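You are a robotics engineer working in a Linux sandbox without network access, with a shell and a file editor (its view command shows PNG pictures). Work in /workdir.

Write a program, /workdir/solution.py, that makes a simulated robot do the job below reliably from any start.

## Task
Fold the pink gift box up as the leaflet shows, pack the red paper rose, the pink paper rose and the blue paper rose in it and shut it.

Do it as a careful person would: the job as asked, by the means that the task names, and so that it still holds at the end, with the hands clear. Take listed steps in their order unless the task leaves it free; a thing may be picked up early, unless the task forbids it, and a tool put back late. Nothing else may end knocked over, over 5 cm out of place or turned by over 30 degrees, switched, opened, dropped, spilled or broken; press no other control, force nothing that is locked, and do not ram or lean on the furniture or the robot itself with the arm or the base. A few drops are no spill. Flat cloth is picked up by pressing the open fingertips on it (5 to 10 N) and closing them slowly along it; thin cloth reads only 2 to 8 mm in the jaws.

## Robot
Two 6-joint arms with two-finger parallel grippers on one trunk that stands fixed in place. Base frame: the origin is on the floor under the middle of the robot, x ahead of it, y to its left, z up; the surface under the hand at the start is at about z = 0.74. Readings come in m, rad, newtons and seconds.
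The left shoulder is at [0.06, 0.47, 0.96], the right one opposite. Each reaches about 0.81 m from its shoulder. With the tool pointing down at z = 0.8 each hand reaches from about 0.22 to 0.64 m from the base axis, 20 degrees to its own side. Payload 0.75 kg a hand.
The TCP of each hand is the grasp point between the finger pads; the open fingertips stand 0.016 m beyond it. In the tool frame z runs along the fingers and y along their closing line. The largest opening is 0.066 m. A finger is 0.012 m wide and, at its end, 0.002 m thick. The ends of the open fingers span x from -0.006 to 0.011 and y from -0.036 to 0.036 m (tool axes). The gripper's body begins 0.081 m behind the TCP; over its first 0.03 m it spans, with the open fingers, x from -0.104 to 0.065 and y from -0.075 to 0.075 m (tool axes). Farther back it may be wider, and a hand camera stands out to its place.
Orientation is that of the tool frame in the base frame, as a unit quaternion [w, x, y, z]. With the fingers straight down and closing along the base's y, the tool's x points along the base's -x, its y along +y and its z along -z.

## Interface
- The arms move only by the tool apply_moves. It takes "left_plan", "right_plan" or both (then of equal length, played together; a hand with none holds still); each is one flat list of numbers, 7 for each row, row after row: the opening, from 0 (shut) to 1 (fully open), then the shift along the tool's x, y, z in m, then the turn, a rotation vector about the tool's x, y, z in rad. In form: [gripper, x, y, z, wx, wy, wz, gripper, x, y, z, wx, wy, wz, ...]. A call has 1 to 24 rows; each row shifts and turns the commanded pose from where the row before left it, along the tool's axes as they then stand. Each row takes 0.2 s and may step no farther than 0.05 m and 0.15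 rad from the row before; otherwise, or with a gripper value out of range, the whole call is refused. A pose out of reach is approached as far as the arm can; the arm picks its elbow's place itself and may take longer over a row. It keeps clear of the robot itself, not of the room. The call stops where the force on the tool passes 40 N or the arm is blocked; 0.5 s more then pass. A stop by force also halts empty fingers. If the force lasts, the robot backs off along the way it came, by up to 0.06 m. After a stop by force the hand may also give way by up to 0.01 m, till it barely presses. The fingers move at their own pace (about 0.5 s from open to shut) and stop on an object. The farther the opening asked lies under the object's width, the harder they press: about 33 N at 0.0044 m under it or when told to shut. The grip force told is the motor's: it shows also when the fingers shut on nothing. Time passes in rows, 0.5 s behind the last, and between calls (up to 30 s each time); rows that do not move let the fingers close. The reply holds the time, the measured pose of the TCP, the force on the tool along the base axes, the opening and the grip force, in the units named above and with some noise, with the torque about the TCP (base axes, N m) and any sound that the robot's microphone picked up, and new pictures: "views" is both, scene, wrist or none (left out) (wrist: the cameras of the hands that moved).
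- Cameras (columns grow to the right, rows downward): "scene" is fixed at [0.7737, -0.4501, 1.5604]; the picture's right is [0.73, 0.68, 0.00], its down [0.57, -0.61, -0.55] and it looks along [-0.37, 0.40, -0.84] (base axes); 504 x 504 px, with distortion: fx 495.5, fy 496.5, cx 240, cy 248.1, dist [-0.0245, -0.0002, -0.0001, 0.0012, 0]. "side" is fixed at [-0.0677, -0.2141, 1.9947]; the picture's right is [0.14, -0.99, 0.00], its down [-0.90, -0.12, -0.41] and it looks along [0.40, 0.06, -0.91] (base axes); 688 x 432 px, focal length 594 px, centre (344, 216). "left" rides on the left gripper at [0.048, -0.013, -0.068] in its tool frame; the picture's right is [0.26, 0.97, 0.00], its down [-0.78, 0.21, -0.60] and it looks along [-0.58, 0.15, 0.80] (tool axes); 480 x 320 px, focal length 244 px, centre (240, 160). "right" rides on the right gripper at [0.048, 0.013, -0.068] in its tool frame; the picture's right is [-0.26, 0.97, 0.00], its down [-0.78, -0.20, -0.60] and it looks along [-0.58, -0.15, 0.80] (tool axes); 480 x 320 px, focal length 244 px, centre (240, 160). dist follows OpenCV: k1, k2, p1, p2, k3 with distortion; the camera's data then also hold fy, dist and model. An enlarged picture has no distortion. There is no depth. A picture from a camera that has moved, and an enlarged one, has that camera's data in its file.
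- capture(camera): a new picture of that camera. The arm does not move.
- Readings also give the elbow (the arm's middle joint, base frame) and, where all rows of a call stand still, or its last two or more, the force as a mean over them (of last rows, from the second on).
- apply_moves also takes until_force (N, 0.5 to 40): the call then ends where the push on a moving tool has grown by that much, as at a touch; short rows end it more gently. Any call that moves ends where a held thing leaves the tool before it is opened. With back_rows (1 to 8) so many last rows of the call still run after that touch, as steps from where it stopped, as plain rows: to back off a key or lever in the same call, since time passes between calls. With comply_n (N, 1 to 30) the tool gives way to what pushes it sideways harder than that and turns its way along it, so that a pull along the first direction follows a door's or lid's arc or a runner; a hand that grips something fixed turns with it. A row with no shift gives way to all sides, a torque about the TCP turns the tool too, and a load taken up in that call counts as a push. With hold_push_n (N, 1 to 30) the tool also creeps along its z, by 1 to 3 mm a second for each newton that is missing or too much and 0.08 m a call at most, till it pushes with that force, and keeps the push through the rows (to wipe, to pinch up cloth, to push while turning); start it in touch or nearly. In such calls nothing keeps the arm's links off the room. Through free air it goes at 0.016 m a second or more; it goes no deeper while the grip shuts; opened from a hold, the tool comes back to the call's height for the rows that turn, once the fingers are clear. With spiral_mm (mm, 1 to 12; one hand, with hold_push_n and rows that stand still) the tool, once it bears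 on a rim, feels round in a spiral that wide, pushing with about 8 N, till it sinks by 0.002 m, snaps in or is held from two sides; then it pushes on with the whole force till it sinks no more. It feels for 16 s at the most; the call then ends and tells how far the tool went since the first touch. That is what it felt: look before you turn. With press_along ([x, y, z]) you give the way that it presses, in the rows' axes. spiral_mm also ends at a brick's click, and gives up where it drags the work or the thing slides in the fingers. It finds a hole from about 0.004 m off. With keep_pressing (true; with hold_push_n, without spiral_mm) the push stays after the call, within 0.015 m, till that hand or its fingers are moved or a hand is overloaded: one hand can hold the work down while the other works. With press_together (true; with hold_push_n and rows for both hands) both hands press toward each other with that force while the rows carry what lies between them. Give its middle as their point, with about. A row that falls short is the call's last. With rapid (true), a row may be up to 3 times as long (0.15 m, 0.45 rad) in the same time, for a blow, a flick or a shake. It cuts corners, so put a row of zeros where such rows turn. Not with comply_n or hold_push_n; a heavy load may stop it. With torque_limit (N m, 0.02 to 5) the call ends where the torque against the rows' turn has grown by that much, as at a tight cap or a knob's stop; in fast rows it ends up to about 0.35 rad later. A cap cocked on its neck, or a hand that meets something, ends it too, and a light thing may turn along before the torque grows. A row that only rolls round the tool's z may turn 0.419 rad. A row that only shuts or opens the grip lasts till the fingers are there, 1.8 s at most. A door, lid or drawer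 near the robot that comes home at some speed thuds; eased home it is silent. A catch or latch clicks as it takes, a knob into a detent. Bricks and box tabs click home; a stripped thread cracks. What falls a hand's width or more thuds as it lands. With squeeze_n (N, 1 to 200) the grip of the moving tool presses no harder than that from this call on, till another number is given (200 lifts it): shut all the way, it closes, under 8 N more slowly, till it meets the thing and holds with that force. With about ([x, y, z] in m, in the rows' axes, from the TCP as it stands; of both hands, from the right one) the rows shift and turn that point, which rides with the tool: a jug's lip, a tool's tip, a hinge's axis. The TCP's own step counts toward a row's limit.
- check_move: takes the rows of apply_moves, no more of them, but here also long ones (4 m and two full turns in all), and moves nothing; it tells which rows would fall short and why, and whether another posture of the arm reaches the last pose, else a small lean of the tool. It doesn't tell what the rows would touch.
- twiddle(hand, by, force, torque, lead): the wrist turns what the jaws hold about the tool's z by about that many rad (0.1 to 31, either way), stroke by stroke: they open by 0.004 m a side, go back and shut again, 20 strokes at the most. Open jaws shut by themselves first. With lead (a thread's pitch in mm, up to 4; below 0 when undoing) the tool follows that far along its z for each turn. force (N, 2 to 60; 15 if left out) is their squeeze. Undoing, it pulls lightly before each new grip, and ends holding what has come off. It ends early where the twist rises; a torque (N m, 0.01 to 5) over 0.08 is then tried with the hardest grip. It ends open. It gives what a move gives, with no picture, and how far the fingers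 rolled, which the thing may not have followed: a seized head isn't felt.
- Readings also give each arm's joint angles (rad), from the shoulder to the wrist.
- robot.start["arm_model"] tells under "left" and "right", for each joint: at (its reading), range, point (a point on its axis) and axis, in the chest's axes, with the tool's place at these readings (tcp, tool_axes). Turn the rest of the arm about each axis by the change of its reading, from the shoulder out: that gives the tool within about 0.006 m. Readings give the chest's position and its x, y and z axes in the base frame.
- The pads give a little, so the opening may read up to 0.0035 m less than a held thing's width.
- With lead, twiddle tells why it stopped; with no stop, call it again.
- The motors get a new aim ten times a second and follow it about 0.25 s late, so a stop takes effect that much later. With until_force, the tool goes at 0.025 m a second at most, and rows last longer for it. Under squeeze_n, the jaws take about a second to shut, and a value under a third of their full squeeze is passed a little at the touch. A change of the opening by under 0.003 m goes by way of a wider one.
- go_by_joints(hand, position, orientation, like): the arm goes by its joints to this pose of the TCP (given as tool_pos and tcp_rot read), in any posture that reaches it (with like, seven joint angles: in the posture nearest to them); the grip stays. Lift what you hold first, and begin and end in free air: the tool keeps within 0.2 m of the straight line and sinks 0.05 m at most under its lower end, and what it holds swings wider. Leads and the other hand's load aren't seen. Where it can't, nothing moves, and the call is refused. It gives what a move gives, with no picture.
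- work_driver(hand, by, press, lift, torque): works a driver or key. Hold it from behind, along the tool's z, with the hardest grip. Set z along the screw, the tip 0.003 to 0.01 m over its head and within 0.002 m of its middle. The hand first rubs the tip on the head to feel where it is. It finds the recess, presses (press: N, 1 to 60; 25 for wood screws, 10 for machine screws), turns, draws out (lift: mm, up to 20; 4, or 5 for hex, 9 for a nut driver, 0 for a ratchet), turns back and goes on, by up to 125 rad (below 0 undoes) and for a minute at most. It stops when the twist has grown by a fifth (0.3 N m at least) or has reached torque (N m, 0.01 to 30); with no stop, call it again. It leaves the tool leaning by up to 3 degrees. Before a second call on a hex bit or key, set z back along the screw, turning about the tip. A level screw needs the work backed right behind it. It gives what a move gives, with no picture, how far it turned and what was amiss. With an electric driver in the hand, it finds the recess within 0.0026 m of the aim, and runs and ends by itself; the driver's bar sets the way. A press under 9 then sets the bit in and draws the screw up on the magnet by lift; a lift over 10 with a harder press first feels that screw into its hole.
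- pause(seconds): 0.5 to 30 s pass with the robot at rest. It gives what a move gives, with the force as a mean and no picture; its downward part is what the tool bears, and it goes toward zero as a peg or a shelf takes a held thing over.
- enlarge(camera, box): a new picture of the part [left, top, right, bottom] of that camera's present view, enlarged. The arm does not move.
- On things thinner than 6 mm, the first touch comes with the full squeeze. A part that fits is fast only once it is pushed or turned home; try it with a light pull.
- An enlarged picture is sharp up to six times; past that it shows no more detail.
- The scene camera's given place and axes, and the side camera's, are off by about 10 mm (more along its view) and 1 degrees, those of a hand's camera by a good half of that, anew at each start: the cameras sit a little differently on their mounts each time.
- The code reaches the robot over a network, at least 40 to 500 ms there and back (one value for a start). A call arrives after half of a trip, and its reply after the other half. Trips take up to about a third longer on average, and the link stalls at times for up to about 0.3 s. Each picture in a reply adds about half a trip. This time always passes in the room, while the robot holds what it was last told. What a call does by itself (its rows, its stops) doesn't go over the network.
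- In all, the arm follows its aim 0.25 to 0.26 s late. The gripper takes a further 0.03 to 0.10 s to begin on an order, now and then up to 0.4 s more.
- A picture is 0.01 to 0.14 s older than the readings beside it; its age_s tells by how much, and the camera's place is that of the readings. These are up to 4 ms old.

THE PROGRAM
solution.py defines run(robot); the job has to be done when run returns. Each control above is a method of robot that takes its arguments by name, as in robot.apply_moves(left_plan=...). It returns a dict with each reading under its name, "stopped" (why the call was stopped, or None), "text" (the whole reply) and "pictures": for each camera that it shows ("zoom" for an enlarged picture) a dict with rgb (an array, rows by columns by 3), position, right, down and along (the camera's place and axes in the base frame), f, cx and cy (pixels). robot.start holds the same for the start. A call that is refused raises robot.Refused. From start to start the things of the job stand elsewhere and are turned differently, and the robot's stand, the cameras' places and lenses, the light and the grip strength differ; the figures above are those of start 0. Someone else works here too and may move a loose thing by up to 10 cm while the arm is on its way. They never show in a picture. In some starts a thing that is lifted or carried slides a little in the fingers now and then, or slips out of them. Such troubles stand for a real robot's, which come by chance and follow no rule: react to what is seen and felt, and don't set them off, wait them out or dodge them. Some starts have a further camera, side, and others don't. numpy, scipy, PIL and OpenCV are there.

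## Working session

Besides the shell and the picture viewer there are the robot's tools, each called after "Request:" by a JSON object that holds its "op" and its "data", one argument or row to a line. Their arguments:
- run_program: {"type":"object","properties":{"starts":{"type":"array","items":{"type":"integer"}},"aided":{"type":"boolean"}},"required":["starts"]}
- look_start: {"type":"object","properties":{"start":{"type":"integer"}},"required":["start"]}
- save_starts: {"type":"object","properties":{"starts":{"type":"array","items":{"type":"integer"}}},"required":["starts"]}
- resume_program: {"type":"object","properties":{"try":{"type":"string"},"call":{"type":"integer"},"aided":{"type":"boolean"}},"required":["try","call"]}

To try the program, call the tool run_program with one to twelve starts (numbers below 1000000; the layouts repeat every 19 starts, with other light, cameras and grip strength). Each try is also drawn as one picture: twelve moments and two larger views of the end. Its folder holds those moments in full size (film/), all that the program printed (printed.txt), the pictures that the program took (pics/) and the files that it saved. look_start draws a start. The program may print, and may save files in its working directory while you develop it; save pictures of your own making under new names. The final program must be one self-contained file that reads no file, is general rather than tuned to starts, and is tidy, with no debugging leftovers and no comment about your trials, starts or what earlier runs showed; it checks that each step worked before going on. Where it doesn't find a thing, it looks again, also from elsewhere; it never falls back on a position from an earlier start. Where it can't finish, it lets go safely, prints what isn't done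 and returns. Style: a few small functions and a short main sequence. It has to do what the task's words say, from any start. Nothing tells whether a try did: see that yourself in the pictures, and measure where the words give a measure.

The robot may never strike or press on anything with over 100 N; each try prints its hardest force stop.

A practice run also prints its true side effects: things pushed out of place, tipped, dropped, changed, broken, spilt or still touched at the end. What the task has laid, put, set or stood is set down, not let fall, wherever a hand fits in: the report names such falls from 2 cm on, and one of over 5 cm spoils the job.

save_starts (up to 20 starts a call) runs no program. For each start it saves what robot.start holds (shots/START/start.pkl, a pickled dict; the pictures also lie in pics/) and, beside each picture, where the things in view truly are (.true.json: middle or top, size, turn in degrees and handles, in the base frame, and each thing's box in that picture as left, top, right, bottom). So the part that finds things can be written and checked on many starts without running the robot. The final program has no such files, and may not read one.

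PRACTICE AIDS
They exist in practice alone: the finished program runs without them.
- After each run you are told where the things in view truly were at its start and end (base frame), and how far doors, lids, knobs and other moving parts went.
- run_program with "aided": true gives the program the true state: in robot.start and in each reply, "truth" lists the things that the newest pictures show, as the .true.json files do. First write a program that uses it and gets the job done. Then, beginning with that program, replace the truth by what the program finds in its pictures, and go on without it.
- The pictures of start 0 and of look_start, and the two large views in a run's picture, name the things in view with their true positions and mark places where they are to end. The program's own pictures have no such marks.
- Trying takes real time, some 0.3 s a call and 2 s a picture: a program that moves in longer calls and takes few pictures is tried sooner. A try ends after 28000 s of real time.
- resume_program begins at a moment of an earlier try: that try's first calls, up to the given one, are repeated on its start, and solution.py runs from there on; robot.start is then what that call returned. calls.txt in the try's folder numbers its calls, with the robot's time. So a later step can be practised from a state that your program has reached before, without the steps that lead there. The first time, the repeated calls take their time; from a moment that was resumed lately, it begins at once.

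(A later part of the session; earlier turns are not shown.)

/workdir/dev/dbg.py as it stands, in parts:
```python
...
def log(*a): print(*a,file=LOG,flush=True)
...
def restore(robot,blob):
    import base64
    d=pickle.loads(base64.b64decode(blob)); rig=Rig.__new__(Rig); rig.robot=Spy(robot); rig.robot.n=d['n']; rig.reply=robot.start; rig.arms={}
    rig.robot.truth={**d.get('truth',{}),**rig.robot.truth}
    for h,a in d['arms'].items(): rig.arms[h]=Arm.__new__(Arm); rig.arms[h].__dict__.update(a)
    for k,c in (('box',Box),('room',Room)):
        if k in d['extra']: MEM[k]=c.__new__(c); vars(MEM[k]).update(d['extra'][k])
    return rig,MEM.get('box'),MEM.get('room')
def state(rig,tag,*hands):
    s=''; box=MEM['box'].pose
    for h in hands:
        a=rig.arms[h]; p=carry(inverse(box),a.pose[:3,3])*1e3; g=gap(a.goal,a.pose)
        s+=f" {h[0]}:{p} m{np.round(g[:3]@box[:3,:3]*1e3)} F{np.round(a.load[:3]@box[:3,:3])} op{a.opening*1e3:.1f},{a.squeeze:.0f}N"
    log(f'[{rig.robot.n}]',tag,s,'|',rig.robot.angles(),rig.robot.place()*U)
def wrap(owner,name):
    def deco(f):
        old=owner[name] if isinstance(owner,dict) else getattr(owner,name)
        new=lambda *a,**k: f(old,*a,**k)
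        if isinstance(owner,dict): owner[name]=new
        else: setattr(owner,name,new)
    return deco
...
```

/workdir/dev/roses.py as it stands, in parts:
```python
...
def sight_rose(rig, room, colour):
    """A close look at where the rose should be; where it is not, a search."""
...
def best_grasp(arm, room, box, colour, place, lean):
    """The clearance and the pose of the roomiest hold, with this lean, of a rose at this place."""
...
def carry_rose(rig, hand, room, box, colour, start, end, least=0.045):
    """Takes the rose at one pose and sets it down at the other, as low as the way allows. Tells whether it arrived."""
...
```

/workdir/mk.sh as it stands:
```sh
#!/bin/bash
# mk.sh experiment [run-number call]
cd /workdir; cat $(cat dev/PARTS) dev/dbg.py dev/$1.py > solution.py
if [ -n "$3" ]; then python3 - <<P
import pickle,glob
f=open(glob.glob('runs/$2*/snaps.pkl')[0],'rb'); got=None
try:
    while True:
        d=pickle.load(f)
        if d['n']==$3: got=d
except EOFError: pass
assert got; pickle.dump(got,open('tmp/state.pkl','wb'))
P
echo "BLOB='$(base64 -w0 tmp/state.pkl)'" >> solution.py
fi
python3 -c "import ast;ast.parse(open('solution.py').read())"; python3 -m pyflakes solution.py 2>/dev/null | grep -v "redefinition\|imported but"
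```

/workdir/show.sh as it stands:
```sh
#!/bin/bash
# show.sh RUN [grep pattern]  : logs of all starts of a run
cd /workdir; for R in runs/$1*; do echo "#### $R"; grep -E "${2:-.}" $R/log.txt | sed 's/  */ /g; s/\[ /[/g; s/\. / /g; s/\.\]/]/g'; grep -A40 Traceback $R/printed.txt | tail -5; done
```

Request:
{"op": "run_program", "data": {
  "starts": [1,4,10,15],
  "aided": true
}}

```text
start 1: the program ran to its end; ended at 309 s after 197 calls; force stops 0; side effects: none; picture: runs/064_start1/film.png
truly, at the start (base frame, m): pink gift box middle [0.354, -0.061, 0.741], turned 171.0 degrees; paper rose middle [0.533, 0.154, 0.753], turned -14.0 degrees; pink gift box inside top [0.354, -0.063, 0.743], turned 171.0 degrees; paper rose middle [0.345, 0.172, 0.754], turned 61.0 degrees; paper rose middle [0.631, 0.075, 0.754], turned 99.0 degrees; glue applicator middle [0.52, 0.275, 0.804], turned -90.0 degrees; fringed pompom middle [0.39, 0.3, 0.751], turned 90.0 degrees; pink gift box inner wall middle [0.378, 0.084, 0.741], turned to 0.0 degrees (shut 90.0, open 0.0); pink gift box wall top middle [0.374, 0.06, 0.741], turned to 0.0 degrees (shut 90.0, open 0.0); pink gift box back wall middle [0.338, -0.158, 0.741], turned to -0.0 degrees (shut 90.0, open 0.0); pink gift box right back ear middle [0.247, -0.143, 0.741], turned to 0.0 degrees (shut 90.0, open 0.0); pink gift box front wall middle [0.37, 0.036, 0.741], turned to -0.0 degrees (shut 90.0, open 0.0); pink gift box right front ear middle [0.278, 0.052, 0.741], turned to -0.0 degrees (shut 90.0, open 0.0); pink gift box right side middle [0.262, -0.047, 0.741], turned to -0.0 degrees (shut 90.0, open 0.0); pink gift box left back ear middle [0.43, -0.173, 0.741], turned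 to 0.0 degrees (shut 90.0, open 0.0); pink gift box lid middle [0.324, -0.25, 0.741], turned to 0.0 degrees (shut 90.0, open 0.0)
truly, at the end (base frame, m): pink gift box middle [0.355, -0.066, 0.742], turned 171.0 degrees; paper rose middle [0.533, 0.154, 0.753], turned -14.0 degrees; pink gift box inside top [0.354, -0.067, 0.743], turned 171.0 degrees; paper rose middle [0.306, 0.22, 0.754], turned 124.0 degrees; paper rose middle [0.659, 0.055, 0.754], turned 101.0 degrees; glue applicator middle [0.52, 0.275, 0.804], turned -90.0 degrees; pink gift box left front ear middle [0.462, 0.019, 0.742], turned to 0.0 degrees (shut 90.0, open 0.0); pink gift box inner wall middle [0.378, 0.08, 0.742], turned to -0.0 degrees (shut 90.0, open 0.0); pink gift box wall top middle [0.374, 0.056, 0.742], turned to -0.0 degrees (shut 90.0, open 0.0); pink gift box front wall middle [0.37, 0.031, 0.742], turned to -0.0 degrees (shut 90.0, open 0.0); pink gift box lid flap middle [0.31, -0.342, 0.741], turned to 0.0 degrees (shut 90.0, open 0.0); pink gift box left side middle [0.447, -0.081, 0.742], turned to -0.0 degrees (shut 90.0, open 0.0); fringed pompom middle [0.39, 0.3, 0.751], turned 90.0 degrees; pink gift box lid middle [0.324, -0.255, 0.742], turned to -0.0 degrees (shut 90.0, open 0.0); pink gift box right front ear middle [0.279, 0.048, 0.742], turned to 0.0 degrees (shut 90.0, open 0.0); pink gift box left lid wing middle [0.406, -0.271, 0.742], turned to 0.0 degrees (shut 90.0, open 0.0)
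truly, parts that move: pink gift box inner wall turns from 90 (shut) to 0 (open) degrees: 0 at the start, 0 to 0 on the way, -0 at the end; pink gift box wall top turns from 90 (shut) to 0 (open) degrees: 0 at the start, 0 to 0 on the way, -0 at the end; pink gift box back wall turns from 90 (shut) to 0 (open) degrees: -0 at the start, -0 to -0 on the way, -0 at the end; pink gift box right back ear turns from 90 (shut) to 0 (open) degrees: 0 at the start, 0 to 0 on the way, 0 at the end; pink gift box front wall turns from 90 (shut) to 0 (open) degrees: -0 at the start, -0 to -0 on the way, -0 at the end; pink gift box right front ear turns from 90 (shut) to 0 (open) degrees: -0 at the start, -0 to -0 on the way, 0 at the end; pink gift box right side turns from 90 (shut) to 0 (open) degrees: -0 at the start, -0 to -0 on the way, -0 at the end; pink gift box left back ear turns from 90 (shut) to 0 (open) degrees: 0 at the start, 0 to 0 on the way, 0 at the end

start 4: the program ran to its end; ended at 158 s after 114 calls; force stops 0; side effects: none; picture: runs/064_start4/film.png
truly, at the start (base frame, m): pink gift box middle [0.349, -0.161, 0.741], turned 141.0 degrees; paper rose middle [0.321, 0.098, 0.753], turned 72.0 degrees; pink gift box inside top [0.348, -0.162, 0.743], turned 141.0 degrees; paper rose middle [0.493, 0.058, 0.754], turned -173.0 degrees; paper rose middle [0.535, -0.016, 0.754], turned -56.0 degrees; glue applicator middle [0.42, 0.175, 0.804], turned -90.0 degrees; pink gift box right front ear middle [0.34, -0.024, 0.741], turned to -0.0 degrees (shut 90.0, open 0.0); pink gift box left side middle [0.422, -0.219, 0.741], turned to -0.0 degrees (shut 90.0, open 0.0); fringed pompom middle [0.29, 0.2, 0.751], turned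 90.0 degrees; pink gift box back wall middle [0.288, -0.237, 0.741], turned to -0.0 degrees (shut 90.0, open 0.0); pink gift box front wall middle [0.411, -0.084, 0.741], turned to -0.0 degrees (shut 90.0, open 0.0); pink gift box left back ear middle [0.36, -0.295, 0.741], turned to 0.0 degrees (shut 90.0, open 0.0); pink gift box left front ear middle [0.485, -0.141, 0.741], turned to -0.0 degrees (shut 90.0, open 0.0); pink gift box right side middle [0.277, -0.102, 0.741], turned to 0.0 degrees (shut 90.0, open 0.0); pink gift box inner wall middle [0.442, -0.046, 0.741], turned to 0.0 degrees (shut 90.0, open 0.0); pink gift box wall top middle [0.427, -0.065, 0.741], turned to 0.0 degrees (shut 90.0, open 0.0)
truly, at the end (base frame, m): pink gift box middle [0.349, -0.161, 0.741], turned 141.0 degrees; paper rose middle [0.321, 0.098, 0.753], turned 72.0 degrees; pink gift box inside top [0.348, -0.162, 0.743], turned 141.0 degrees; paper rose middle [0.493, 0.058, 0.754], turned -173.0 degrees; paper rose middle [0.535, -0.016, 0.754], turned -56.0 degrees; glue applicator middle [0.42, 0.175, 0.804], turned -90.0 degrees; fringed pompom middle [0.29, 0.2, 0.751], turned 90.0 degrees; pink gift box right front ear middle [0.34, -0.024, 0.741], turned to -0.0 degrees (shut 90.0, open 0.0); dotted tin lid middle [0.375, 0.325, 0.752], turned -90.0 degrees; pink gift box left lid wing middle [0.292, -0.364, 0.741], turned to 0.0 degrees (shut 90.0, open 0.0); pink gift box inner wall middle [0.442, -0.046, 0.741], turned to 0.0 degrees (shut 90.0, open 0.0); pink gift box wall top middle [0.427, -0.065, 0.741], turned to 0.0 degrees (shut 90.0, open 0.0); pink gift box right side middle [0.277, -0.102, 0.741], turned to 0.0 degrees (shut 90.0, open 0.0); pink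 gift box lid middle [0.229, -0.309, 0.741], turned to 0.0 degrees (shut 90.0, open 0.0); pink gift box front wall middle [0.411, -0.084, 0.741], turned to -0.0 degrees (shut 90.0, open 0.0); pink gift box lid flap middle [0.173, -0.378, 0.741], turned to 0.0 degrees (shut 90.0, open 0.0)
truly, parts that move: pink gift box right front ear turns from 90 (shut) to 0 (open) degrees: -0 at the start, -0 to -0 on the way, -0 at the end; pink gift box left side turns from 90 (shut) to 0 (open) degrees: -0 at the start, -0 to -0 on the way, -0 at the end; pink gift box back wall turns from 90 (shut) to 0 (open) degrees: -0 at the start, -0 to -0 on the way, -0 at the end; pink gift box front wall turns from 90 (shut) to 0 (open) degrees: -0 at the start, -0 to -0 on the way, -0 at the end; pink gift box left back ear turns from 90 (shut) to 0 (open) degrees: 0 at the start, 0 to 0 on the way, 0 at the end; pink gift box left front ear turns from 90 (shut) to 0 (open) degrees: -0 at the start, -0 to -0 on the way, -0 at the end; pink gift box right side turns from 90 (shut) to 0 (open) degrees: 0 at the start, 0 to 0 on the way, 0 at the end; pink gift box inner wall turns from 90 (shut) to 0 (open) degrees: 0 at the start, 0 to 0 on the way, 0 at the end

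start 10: the program ran to its end; ended at 797 s after 435 calls; force stops 0; side effects: gift front is still touched; gift right back ear is still touched; picture: runs/064_start10/film.png
truly, at the start (base frame, m): pink gift box middle [0.441, -0.213, 0.741], turned 169.0 degrees; paper rose middle [0.362, 0.158, 0.753], turned -142.0 degrees; pink gift box inside top [0.44, -0.214, 0.743], turned 169.0 degrees; paper rose middle [0.389, -0.002, 0.754], turned 136.0 degrees; paper rose middle [0.534, 0.107, 0.754], turned -138.0 degrees; pink gift box right side middle [0.349, -0.194, 0.741], turned to 0.0 degrees (shut 90.0, open 0.0); pink gift box right front ear middle [0.369, -0.096, 0.741], turned to -0.0 degrees (shut 90.0, open 0.0); pink gift box front wall middle [0.46, -0.116, 0.741], turned to -0.0 degrees (shut 90.0, open 0.0); pink gift box right back ear middle [0.33, -0.29, 0.741], turned to 0.0 degrees (shut 90.0, open 0.0); glue applicator middle [0.47, 0.225, 0.804], turned -90.0 degrees; pink gift box wall top middle [0.465, -0.092, 0.741], turned to 0.0 degrees (shut 90.0, open 0.0); pink gift box back wall middle [0.421, -0.309, 0.741], turned to -0.0 degrees (shut 90.0, open 0.0); pink gift box inner wall middle [0.47, -0.068, 0.741], turned to 0.0 degrees (shut 90.0, open 0.0); pink gift box left side middle [0.532, -0.231, 0.741], turned to 0.0 degrees (shut 90.0, open 0.0); pink gift box left front ear middle [0.552, -0.133, 0.741], turned to -0.0 degrees (shut 90.0, open 0.0); fringed pompom middle [0.34, 0.25, 0.751], turned 90.0 degrees
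truly, at the end (base frame, m): pink gift box middle [0.323, -0.049, 0.742], turned 179.0 degrees; paper rose middle [0.282, 0.333, 0.753], turned 170.0 degrees; pink gift box inside top [0.323, -0.051, 0.744], turned 179.0 degrees; paper rose middle [0.282, 0.199, 0.754], turned 88.0 degrees; paper rose middle [0.531, 0.135, 0.754], turned -114.0 degrees; pink gift box front wall middle [0.324, 0.049, 0.741], turned to 0.4 degrees (shut 90.0, open 0.0); pink gift box right back ear middle [0.234, -0.138, 0.765], turned to -45.5 degrees (shut 90.0, open 0.0); pink gift box wall top middle [0.325, 0.074, 0.741], turned to 0.5 degrees (shut 90.0, open 0.0); pink gift box inner wall middle [0.325, 0.098, 0.742], turned to 0.0 degrees (shut 90.0, open 0.0); pink gift box left front ear middle [0.398, 0.05, 0.763], turned to -0.8 degrees (shut 90.0, open 0.0); pink gift box right front ear middle [0.236, 0.045, 0.764], turned to -42.2 degrees (shut 90.0, open 0.0); pink gift box right lid wing middle [0.236, -0.242, 0.742], turned to 0.1 degrees (shut 90.0, open 0.0); pink gift box back wall middle [0.321, -0.148, 0.743], turned to -0.7 degrees (shut 90.0, open 0.0); pink gift box right side middle [0.253, -0.048, 0.764], turned to 93.5 degrees (shut 90.0, open 0.0); pink gift box left side middle [0.396, -0.051, 0.764], turned to 85.1 degrees (shut 90.0, open 0.0); pink gift box lid middle [0.32, -0.241, 0.742], turned to -0.0 degrees (shut 90.0, open 0.0)
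truly, parts that move: pink gift box right side turns from 90 (shut) to 0 (open) degrees: 0 at the start, 0 to 160.4 on the way, 93.5 at the end; pink gift box right front ear turns from 90 (shut) to 0 (open) degrees: -0 at the start, -77.7 to 0.5 on the way, -42.2 at the end; pink gift box front wall turns from 90 (shut) to 0 (open) degrees: -0 at the start, -0.1 to 0.7 on the way, 0.4 at the end; pink gift box right back ear turns from 90 (shut) to 0 (open) degrees: 0 at the start, -77.7 to 0.7 on the way, -45.5 at the end; pink gift box wall top turns from 90 (shut) to 0 (open) degrees: 0 at the start, 0 to 0.5 on the way, 0.5 at the end; pink gift box back wall turns from 90 (shut) to 0 (open) degrees: -0 at the start, -0.9 to 0.3 on the way, -0.7 at the end; pink gift box inner wall turns from 90 (shut) to 0 (open) degrees: 0 at the start, 0 to 0 on the way, 0 at the end; pink gift box left side turns from 90 (shut) to 0 (open) degrees: 0 at the start, 0 to 142.3 on the way, 85.1 at the end

start 15: the program ran to its end; ended at 1846 s after 884 calls; force stops 0; side effects: none; picture: runs/064_start15/film.png
truly, at the start (base frame, m): pink gift box middle [0.322, -0.097, 0.741], turned -179.0 degrees; paper rose middle [0.531, -0.081, 0.753], turned 178.0 degrees; pink gift box inside top [0.322, -0.098, 0.743], turned -179.0 degrees; paper rose middle [0.415, 0.125, 0.754], turned -132.0 degrees; paper rose middle [0.499, 0.091, 0.754], turned 45.0 degrees; pink gift box inner wall middle [0.319, 0.051, 0.741], turned to 0.0 degrees (shut 90.0, open 0.0); pink gift box wall top middle [0.319, 0.026, 0.741], turned to 0.0 degrees (shut 90.0, open 0.0); glue applicator middle [0.47, 0.275, 0.804], turned -90.0 degrees; pink gift box back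 wall middle [0.324, -0.195, 0.741], turned to -0.0 degrees (shut 90.0, open 0.0); pink gift box front wall middle [0.32, 0.002, 0.741], turned to -0.0 degrees (shut 90.0, open 0.0); pink gift box left front ear middle [0.413, 0.006, 0.741], turned to -0.0 degrees (shut 90.0, open 0.0); pink gift box right back ear middle [0.231, -0.196, 0.741], turned to 0.0 degrees (shut 90.0, open 0.0); pink gift box right side middle [0.229, -0.099, 0.741], turned to 0.0 degrees (shut 90.0, open 0.0); pink gift box left back ear middle [0.417, -0.192, 0.741], turned to 0.0 degrees (shut 90.0, open 0.0); pink gift box left side middle [0.415, -0.095, 0.741], turned to 0.0 degrees (shut 90.0, open 0.0); pink gift box right front ear middle [0.227, 0.002, 0.741], turned to -0.0 degrees (shut 90.0, open 0.0)
truly, at the end (base frame, m): pink gift box middle [0.333, -0.073, 0.742], turned -179.0 degrees; paper rose middle [0.529, 0.129, 0.753], turned -40.0 degrees; pink gift box inside top [0.333, -0.075, 0.743], turned -179.0 degrees; paper rose middle [0.404, 0.164, 0.76], turned -39.0 degrees; paper rose middle [0.472, 0.129, 0.754], turned 24.0 degrees; pink gift box inner wall middle [0.33, 0.075, 0.742], turned to -0.7 degrees (shut 90.0, open 0.0); pink gift box wall top middle [0.33, 0.05, 0.742], turned to 1.0 degrees (shut 90.0, open 0.0); pink gift box front wall middle [0.331, 0.025, 0.742], turned to -0.0 degrees (shut 90.0, open 0.0); pink gift box left front ear middle [0.378, 0.005, 0.765], turned to 80.9 degrees (shut 90.0, open 0.0); pink gift box right front ear middle [0.241, 0.018, 0.763], turned to -41.3 degrees (shut 90.0, open 0.0); pink gift box right side middle [0.261, -0.075, 0.763], turned to 89.2 degrees (shut 90.0, open 0.0); pink gift box left side middle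 [0.406, -0.071, 0.763], turned to 85.4 degrees (shut 90.0, open 0.0); pink gift box right back ear middle [0.287, -0.148, 0.763], turned to 87.2 degrees (shut 90.0, open 0.0); pink gift box left back ear middle [0.384, -0.146, 0.765], turned to 87.1 degrees (shut 90.0, open 0.0); fringed pompom middle [0.34, 0.3, 0.751], turned 90.0 degrees; pink gift box back wall middle [0.335, -0.171, 0.742], turned to -0.0 degrees (shut 90.0, open 0.0)
truly, parts that move: pink gift box inner wall turns from 90 (shut) to 0 (open) degrees: 0 at the start, -0.7 to 0.2 on the way, -0.7 at the end; pink gift box wall top turns from 90 (shut) to 0 (open) degrees: 0 at the start, -0.2 to 1.1 on the way, 1 at the end; pink gift box back wall turns from 90 (shut) to 0 (open) degrees: -0 at the start, -1.3 to 0.4 on the way, -0 at the end; pink gift box front wall turns from 90 (shut) to 0 (open) degrees: -0 at the start, -0.2 to 0.7 on the way, -0 at the end; pink gift box left front ear turns from 90 (shut) to 0 (open) degrees: -0 at the start, -41.7 to 139.5 on the way, 80.9 at the end; pink gift box right back ear turns from 90 (shut) to 0 (open) degrees: 0 at the start, -76.3 to 149.9 on the way, 87.2 at the end; pink gift box right side turns from 90 (shut) to 0 (open) degrees: 0 at the start, 0 to 161.5 on the way, 89.2 at the end; pink gift box left back ear turns from 90 (shut) to 0 (open) degrees: 0 at the start, -42.3 to 149.7 on the way, 87.1 at the end
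```

```bash
cd /workdir; ./show.sh 064 | cut -c1-170 | awk '/####/{n=0} {n++; if(n<=75) print}'
```

```text
#### runs/064_start1
== [0] 0s find | [354 -61 -9]
 call 23 ["left hand out of reach, approached as far as the arm can: row 2 (row 2: the arm can't take that pose from this posture; short by 0.019 m and 0.087 rad"]
[70] calib True 11111111111111 std 0.67 max 2.5 seed err [-7.5 -22 -0.4] err [4.2 -2 -0.1]
red[537 153]e4 pink[349 169]e5 blue[634 74]e3
== [111] 156s clear | [354 -61 -9]
[115] sight pink[350 169]e5
[125] carry l pink False [350 169] [330 210] lean 12
[129] sight pink[344 160]e4
[136] carry l pink False [344 160] [330 210] lean 12
[141] sight pink[339 151]e5
[151] carry l pink False [339 151] [330 210] lean 12
[155] sight pink[335 136]e5
[162] carry l pink False [335 136] [330 210] lean 12
[166] sight pink[316 124]e6
[178] carry l pink True [316 124] [330 210] lean 12
[183] sight blue[635 74]e4
[192] carry l blue False [635 74] [465 195] lean 42
[197] sight blue[663 54]e4
EXC Failed('the blue rose is out of reach') [('clear_roses', 984), ('move_rose', 949)]
== [197] 309s FAILED | [355 -66 -9]
#### runs/064_start10
== [0] 0s find | [441 -213 -11]
[51] calib True 111111111 std 0.73 max 2.8 seed err [-19.1 1.3 -1.9] err [7.3 -0.1 -0.3]
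red[368 155]e7 pink[394 -4]e6 blue[540 106]e6
== [93] 129s clear | [441 -213 -11]
[97] sight red[369 156]e8
[109] carry l red True [369 156] [285 330] lean 12
[115] sight blue[541 106]e7
[127] carry l blue True [541 106] [540 135] lean 34
[132] sight pink[396 -4]e7
[145] carry l pink True [396 -4] [285 195] lean 12
== [149] 217s lay out | [441 -213 -11]
[153] see#23 r mf0.1 at [448 -214 -11] err [7.5 -0.8 -0.5] 
[162] see#24 r mf0.4 at [381 -100 -2] err [8.3 -1 -0.5] 
[170] see#25 r mf0.4 at [374 -87 -1] err [7.2 -1.6 -0.1] 
[234] calib True 11111111111111 std 0.70 max 2.8 seed err [7.2 -1.6 -0.1] err [6.6 0 0.1]
== [234] 340s far side | [367 -85 -1]
[238] see#40 r mf1.7 at [373 -85 -1] err [5.7 0.1 0.2] Fs=-0/0 FF=-2/0 FB=-3/0
[256] see#41 r mf2.5 at [364 -85 -0] err [5.5 2.5 0.6] Fs=8/10 FF=-2/0 FB=-7/0
[269] see#42 r mf1.8 at [366 -88 -1] err [7 0.9 0.3] Fs=34/33 FF=0/0 FB=17/0
[281] see#43 r mf2.0 at [362 -90 -0] err [6.3 0.7 0.6] Fs=80/79 FF=-1/-1 FB=1/-1
[293] see#44 r mf2.0 at [346 -92 1] err [6.2 0.5 0.1] Fs=82/81 FF=-1/-1 FB=1/-1
[305] see#45 r mf1.7 at [322 -98 3] err [6 -0.7 0.2] Fs=82/81 FF=-0/-0 FB=1/-0
[322] see#46 r mf2.8 at [313 -100 5] err [6.6 -0 -0.1] Fs=86/85 FF=-0/-1 FB=-2/-1
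== [322] 556s near side | Fs=85 [306 -100 5]
[326] see#47 r mf1.2 at [312 -98 5] err [5.9 2.4 -0 ] Ns=-3/1 NF=2/0 NB=8/0
[338] see#48 r mf1.8 at [365 -89 1] err [6.7 0.4 0.8] Fs=87/85
[356] see#49 r mf0.3 at [369 -89 0] err [4 -1.1 0 ] Ns=8/10 NF=2/0 NB=4/0
[369] see#50 r mf0.3 at [372 -86 -0] err [5.7 -0.2 -0.2] Ns=29/31 NF=1/0 NB=2/0
[381] see#51 r mf0.3 at [374 -83 -0] err [6.4 0.6 -0.3] Ns=74/74 NF=1/0 NB=1/0
[395] see#52 r mf0.1 at [375 -81 -0] err [3.7 0.3 0.7] Ns=95/95 NF=-43/-42 NB=-43/-42
== [395] 713s back ears | Fs=84 Ns=95 NF=-42 NB=-42 [371 -81 -1]
[407] see#53 r mf0.4 at [328 -46 -0] err [6.7 0.9 -0 ] Fs=86/85
[417] see#54 r mf0.1 at [330 -48 -0] err [7.2 0.8 0.5] FB=-1/-1 NB=-45/-42 Fs=86/85 Ns=95/95
[430] see#55 r mf0.1 at [329 -49 -1] err [6.5 -0.5 0.3] FB=88/87 NB=-45/-42 Fs=86/85 Ns=95/95
EXC Failed('the right arm does not reach [0.2 -0.2 0.8]') [('fold_ears', 1367), ('fold_ear', 1140), ('go', 314), ('move', 274), ('rows', 263), ('row', 224), ('reach', 212
== [435] 797s FAILED | Fs=85 Ns=94 NF=-42 FB=87 NB=-45 [323 -49 -1]
#### runs/064_start15
== [0] 0s find | [322 -97 1]
 call 19 ["left hand out of reach, approached as far as the arm can: row 14 (row 14: the arm can't take that pose from this posture; short by 0.018 m and 0.07 ra"]
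[71] calib True 11111111111111 std 0.73 max 2.9 seed err [-0.3 -6.9 -1.2] err [1.3 -0.3 -0.1]
red[531 -83]e2 pink[417 123]e3 blue[501 91]e2
== [113] 186s clear | [322 -97 1]
[117] sight pink[420 125]e5
[127] carry l pink False [420 125] [510 180] lean 12
[132] sight pink[421 140]e4
[142] carry l pink False [421 140] [390 210] lean 12
[147] sight pink[420 150]e5
[157] carry l pink False [420 150] [390 210] lean 12
[162] sight pink[415 169]e4
[171] carry l pink False [415 169] [390 210] lean 12
[176] sight pink[411 183]e5
[185] carry l pink False [411 183] [390 210] lean 12
[190] sight blue[502 92]e3
[200] carry l blue False [502 92] [525 150] lean 12
[205] sight blue[494 97]e3
[215] carry l blue False [494 97] [525 150] lean 12
[220] sight blue[486 104]e3
[230] carry l blue False [486 104] [525 150] lean 12
[235] sight blue[484 113]e4
[245] carry l blue False [484 113] [525 150] lean 12
[250] sight blue[479 119]e4
[260] carry l blue False [479 119] [525 150] lean 12
[265] sight red[534 -81]e3
[279] carry r red True [534 -81] [480 -60] lean 34
[285] sight red[483 -64]e4
[297] carry l red True [483 -64] [555 165] lean 34
== [300] 531s lay out | [322 -97 1]
[304] see#37 r mf6.2 at [322 -96 1] err [-0.1 0.8 -0.3] 
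[312] see#38 r mf10.6 at [367 -89 -1] err [1.9 -2.8 -0.8] 
[376] calib True 11111111111111 std 0.69 max 3.0 seed err [1.9 -2.8 -0.8] err [0.6 -1.3 -0.5]
== [376] 659s far side | [365 -86 0]
[380] see#53 r mf0.4 at [366 -87 -0] err [1.2 -1.1 -0.3] Fs=0/0 FF=-2/0 FB=-3/0
[398] see#54 r mf0.9 at [357 -94 -0] err [0.6 -2.9 -0 ] Fs=9/12 FF=-0/0 FB=-2/0
[411] see#55 r mf0.1 at [356 -93 -1] err [0.7 -0.8 -0.7] Fs=30/34 FF=1/0 FB=34/0
[423] see#56 r mf0.5 at [349 -95 -1] err [0.1 0.4 -0.5] Fs=73/72 FF=0/0 FB=4/0
[440] see#57 r mf0.1 at [345 -96 -0] err [-0.1 -0.2 -0.3] Fs=87/86 FF=-5/-6 FB=-3/-6
[457] see#58 r mf0.1 at [343 -100 0] err [1.1 -1.8 -0.7] Fs=92/90 FF=-19/-20 FB=-17/-20
== [457] 877s near side | Fs=90 FF=-20 FB=-20 [342 -98 1]
[461] see#59 r mf0.1 at [342 -99 0] err [0.1 -0.8 -0.7] Ns=-2/0 NF=1/0 NB=11/0
[473] see#60 r mf12.3 at [365 -82 0] err [0.3 2.5 0.3] Fs=91/90
[489] see#61 r mf0.1 at [363 -84 0] err [-1.2 1.2 -0.8] Ns=-3/0 NF=2/0 NB=13/0
[505] see#62 r mf0.1 at [362 -84 0] err [-0.6 1.1 -0.6] Ns=-7/0 NF=2/0 NB=28/0
[523] see#63 r mf0.1 at [363 -85 0] err [1.7 -0.2 -0.6] Ns=3/8 NF=2/0 NB=9/0
[541] see#64 r mf0.1 at [363 -83 0] err [-0.4 0.6 -0.8] Ns=19/22 NF=2/0 NB=6/0
[554] see#65 r mf0.1 at [361 -84 1] err [-0.3 -0.9 -0.5] Ns=32/34 NF=2/0 NB=4/0
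[566] see#66 r mf0.1 at [361 -85 1] err [-0.1 -2 -0.5] Ns=81/81 NF=1/-0 NB=-1/-0
[581] see#67 r mf0.1 at [364 -83 -1] err [-0.5 -0.3 -0.7] Ns=96/96 NF=-43/-42 NB=-42/-42
== [581] 1159s back ears | Fs=90 Ns=96 FF=-20 NF=-42 FB=-20 NB=-42 [365 -83 0]
[593] see#68 r mf4.2 at [334 -43 0] err [1.9 0.4 -0.7] Fs=89/89
[603] see#69 r mf0.1 at [332 -44 0] err [-0.3 0.5 0.1] FB=-19/-20 NB=-29/-42 Fs=89/89 Ns=97/96
[617] see#70 r mf1.0 at [330 -45 0] err [-2.4 -1.1 0.2] FB=87/88 NB=-12/-42 Fs=89/90 Ns=87/96
[630] see#71 r mf1.5 at [332 -45 -0] err [1.9 1.5 -0.1] FB=88/88 NB=87/88 Fs=90/90 Ns=83/89
== [631] 1278s front ears | Fs=90 Ns=89 FF=-20 NF=-42 FB=88 NB=88 [329 -43 0]
[642] see#72 l mf0.5 at [331 -42 -0] err [2.1 0 -0.1] FF=-20/-20 NF=87/-42 Fs=90/90 Ns=91/89
[656] see#73 l mf0.7 at [332 -45 0] err [0.5 0.7 -0.9] FF=84/82 NF=85/-42 Fs=88/88 Ns=91/89
== [657] 1341s front | Fs=88 Ns=89 FF=82 NF=-42 FB=88 NB=88 [329 -46 1]
[661] see#74 l mf12.9 at [327 -45 -0] err [-1.5 1.2 -1.2] iw=-0/-0
[680] see#75 l mf17.8 at [331 -56 1] err [1 1.2 -0.5] iw=0/-0
[697] see#76 l mf8.6 at [332 -68 0] err [-0.4 -0.8 -0.6] iw=-2/-0
[710] see#77 r mf2.9 at [327 -49 0] err [-0.2 -0.1 -0.8] Fs=87/87
[728] see#78 l mf12.8 at [328 -59 0] err [-1.3 0.7 -0.6] iw=-1/-0
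[745] see#79 l mf11.3 at [331 -71 1] err [0.3 -0.5 -0.3] iw=-0/-0
[758] see#80 r mf3.6 at [327 -47 0] err [-1.2 1.8 0.3] Fs=87/86
[776] see#81 l mf16.2 at [329 -61 -0] err [-0.4 0.3 -1.1] iw=0/-1
[793] see#82 l mf7.6 at [330 -71 0] err [0.2 0.6 -0.5] iw=-2/-0
[806] see#83 r mf3.7 at [327 -51 1] err [-1.5 1.1 -0.5] Fs=86/86
[824] see#84 l mf13.2 at [330 -61 0] err [-0.1 1 -0.5] iw=-2/-1
[841] see#85 l mf6.3 at [333 -75 1] err [-0.5 -0.6 -0.1] iw=1/-1
[854] see#86 r mf4.0 at [328 -52 0] err [-1.2 0.7 -0.7] Fs=85/85
[872] see#87 l mf12.4 at [330 -62 1] err [0.1 0.3 -0.5] iw=-1/-1
EXC Failed('the inner wall does not stay up') [('fold_front', 1374), ('raise_panel', 1352)]
#### runs/064_start4
== [0] 0s find | [349 -161 -39]
 call 46 ["right hand out of reach, approached as far as the arm can: row 9 (row 9: the arm would meet the robot's body; short by 0.001 m and 0.052 rad)"]
 call 47 ["right hand out of reach, approached as far as the arm can: row 1 (row 1: the arm would meet the robot's body; short by 0.007 m and 0.07 rad)"]
[68] calib True 1111111111111 std 0.77 max 2.8 seed err [4.2 -15.9 2.8] err [3.9 2 0.2]
red[324 99]e3 pink[497 59]e4 blue[539 -13]e5
== [110] 150s clear | [349 -161 -39]
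[114] sight red[325 98]e4
EXC Failed('there is no free spot for the red rose') [('clear_roses', 984), ('move_rose', 965)]
== [114] 158s FAILED | [349 -161 -39]
```

```bash
cd /workdir; sed -n 116,137p runs/064_start1/calls.txt | tr '\n' ';'; echo; cat > dev/x.py <<'E'
VERBOSE=('carry',)
@wrap(Rig,'wait')
def _(old,rig,s):
    old(rig,s)
    if LAST.get('in')=='carry': state(rig,'wait','left')
def run(robot):
    rig,box,room=restore(robot,BLOB)
    sight_rose(rig,room,'pink'); LAST['in']='carry'
    start=best_grasp(rig.arms['left'],room,box,'pink',room.roses['pink'],12)[1]; end=best_grasp(rig.arms['left'],room,box,'pink',np.array([.33,.21]),12)[1]
    log(start[:3,:3],end[:3,:3])
    carry_rose(rig,'left',room,box,'pink',start,end)
E
./mk.sh x 064_start1/ 111 2>&1 | tail -1; sed -i 's#runs/$2\*/snaps#runs/$2/snaps#' mk.sh; ./mk.sh x 064_start1 111
```

```text
116 170.0 s apply_moves;117 171.2 s apply_moves;118 172.3 s apply_moves;119 173.6 s apply_moves;120 174.7 s pause;121 175.8 s pause;122 176.9 s pause;123 178.0 s pause;124 179.2 s apply_moves;125 180.7 s apply_moves;126 181.5 s apply_moves;127 185.6 s apply_moves;128 186.8 s pause;129 186.9 s capture;130 192.5 s apply_moves;131 193.7 s apply_moves;132 194.8 s apply_moves;133 200.1 s apply_moves;134 201.2 s pause;135 202.2 s apply_moves;136 203.6 s apply_moves;137 204.4 s apply_moves;
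IndexError: list index out of range
```

Request:
{"op": "resume_program", "data": {
  "try": "064_start1",
  "call": 111,
  "aided": true
}}

```text
start 1: the program ran to its end; ended at 178 s after 11 calls; force stops 0; side effects: none; picture: runs/065_start1/film.png
truly, at the start (base frame, m): pink gift box middle [0.354, -0.061, 0.741], turned 171.0 degrees; paper rose middle [0.533, 0.154, 0.753], turned -14.0 degrees; pink gift box inside top [0.354, -0.063, 0.743], turned 171.0 degrees; paper rose middle [0.345, 0.172, 0.754], turned 61.0 degrees; paper rose middle [0.631, 0.075, 0.754], turned 99.0 degrees; glue applicator middle [0.52, 0.275, 0.804], turned -90.0 degrees; fringed pompom middle [0.39, 0.3, 0.751], turned 90.0 degrees; pink gift box inner wall middle [0.378, 0.084, 0.741], turned to 0.0 degrees (shut 90.0, open 0.0); pink gift box wall top middle [0.374, 0.06, 0.741], turned to 0.0 degrees (shut 90.0, open 0.0); pink gift box back wall middle [0.338, -0.158, 0.741], turned to -0.0 degrees (shut 90.0, open 0.0); pink gift box right back ear middle [0.247, -0.143, 0.741], turned to 0.0 degrees (shut 90.0, open 0.0); pink gift box front wall middle [0.37, 0.036, 0.741], turned to -0.0 degrees (shut 90.0, open 0.0); pink gift box right front ear middle [0.278, 0.052, 0.741], turned to -0.0 degrees (shut 90.0, open 0.0); pink gift box right side middle [0.262, -0.047, 0.741], turned to -0.0 degrees (shut 90.0, open 0.0); pink gift box left back ear middle [0.43, -0.173, 0.741], turned to 0.0 degrees (shut 90.0, open 0.0); pink gift box lid middle [0.324, -0.25, 0.741], turned to 0.0 degrees (shut 90.0, open 0.0)
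truly, at the end (base frame, m): pink gift box middle [0.354, -0.061, 0.741], turned 171.0 degrees; paper rose middle [0.533, 0.154, 0.753], turned -14.0 degrees; pink gift box inside top [0.354, -0.063, 0.743], turned 171.0 degrees; paper rose middle [0.341, 0.164, 0.754], turned 68.0 degrees; paper rose middle [0.631, 0.075, 0.754], turned 99.0 degrees; pink gift box inner wall middle [0.378, 0.084, 0.741], turned to 0.0 degrees (shut 90.0, open 0.0); fringed pompom middle [0.39, 0.3, 0.751], turned 90.0 degrees; pink gift box wall top middle [0.374, 0.06, 0.741], turned to 0.0 degrees (shut 90.0, open 0.0); pink gift box right front ear middle [0.278, 0.052, 0.741], turned to -0.0 degrees (shut 90.0, open 0.0); pink gift box front wall middle [0.37, 0.036, 0.741], turned to -0.0 degrees (shut 90.0, open 0.0); glue applicator middle [0.52, 0.275, 0.804], turned -90.0 degrees; pink gift box left front ear middle [0.462, 0.023, 0.741], turned to -0.0 degrees (shut 90.0, open 0.0); pink gift box right side middle [0.262, -0.047, 0.741], turned to -0.0 degrees (shut 90.0, open 0.0); pink gift box lid flap middle [0.309, -0.338, 0.741], turned to 0.0 degrees (shut 90.0, open 0.0); dotted tin lid middle [0.475, 0.425, 0.752], turned -90.0 degrees; pink gift box left side middle [0.446, -0.076, 0.741], turned to -0.0 degrees (shut 90.0, open 0.0)
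truly, parts that move: pink gift box inner wall turns from 90 (shut) to 0 (open) degrees: 0 at the start, 0 to 0 on the way, 0 at the end; pink gift box wall top turns from 90 (shut) to 0 (open) degrees: 0 at the start, 0 to 0 on the way, 0 at the end; pink gift box back wall turns from 90 (shut) to 0 (open) degrees: -0 at the start, -0 to -0 on the way, -0 at the end; pink gift box right back ear turns from 90 (shut) to 0 (open) degrees: 0 at the start, 0 to 0 on the way, 0 at the end; pink gift box front wall turns from 90 (shut) to 0 (open) degrees: -0 at the start, -0 to -0 on the way, -0 at the end; pink gift box right front ear turns from 90 (shut) to 0 (open) degrees: -0 at the start, -0 to -0 on the way, -0 at the end; pink gift box right side turns from 90 (shut) to 0 (open) degrees: -0 at the start, -0 to -0 on the way, -0 at the end; pink gift box left back ear turns from 90 (shut) to 0 (open) degrees: 0 at the start, 0 to 0 on the way, 0 at the end
```

```bash
cd /workdir; ./show.sh 065 | cut -c1-150
```

```text
#### runs/065_start1
[115] sight pink[349 169]e5
[[-0.2 1 0.1]
 [0.9 0.2 -0.2]
 [-0.2 0 -1 ]] [[0.4 0.9 -0.1]
 [0.9 -0.4 -0.2]
 [-0.2 0 -1 ]]
[116] l:[-56.3 238.6 131.7] m[-11 11 -3] F[-4 3 1] op66.1,0N | [354 -61 -9]
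[117] l:[-63.8 242.2 49.7] m[-18 14 3] F[1 -1 2] op66.1,0N | [354 -61 -9]
[118] l:[-65.6 244.6 7.3] m[-20 17 0] F[1 -0 1] op66.1,0N | [354 -61 -9]
[119] l:[-66.2 245.1 4.9] m[-21 17 -2] F[-1 1 1] op0.2,0N | [354 -61 -9]
[120] wait l:[-66.2 245.1 4.8] m[-21 17 -2] F[-2 1 1] op0.2,0N | [354 -61 -9]
[121] l:[-66.3 245.2 4.7] m[-21 17 -2] F[-1 1 1] op46.4,0N | [354 -61 -9]
[122] l:[-60 240 97.8] m[-15 12 -2] F[0 0 -3] op46.4,0N | [354 -61 -9]
[122] carry l pink False [349 169] [330 210] lean 12
```

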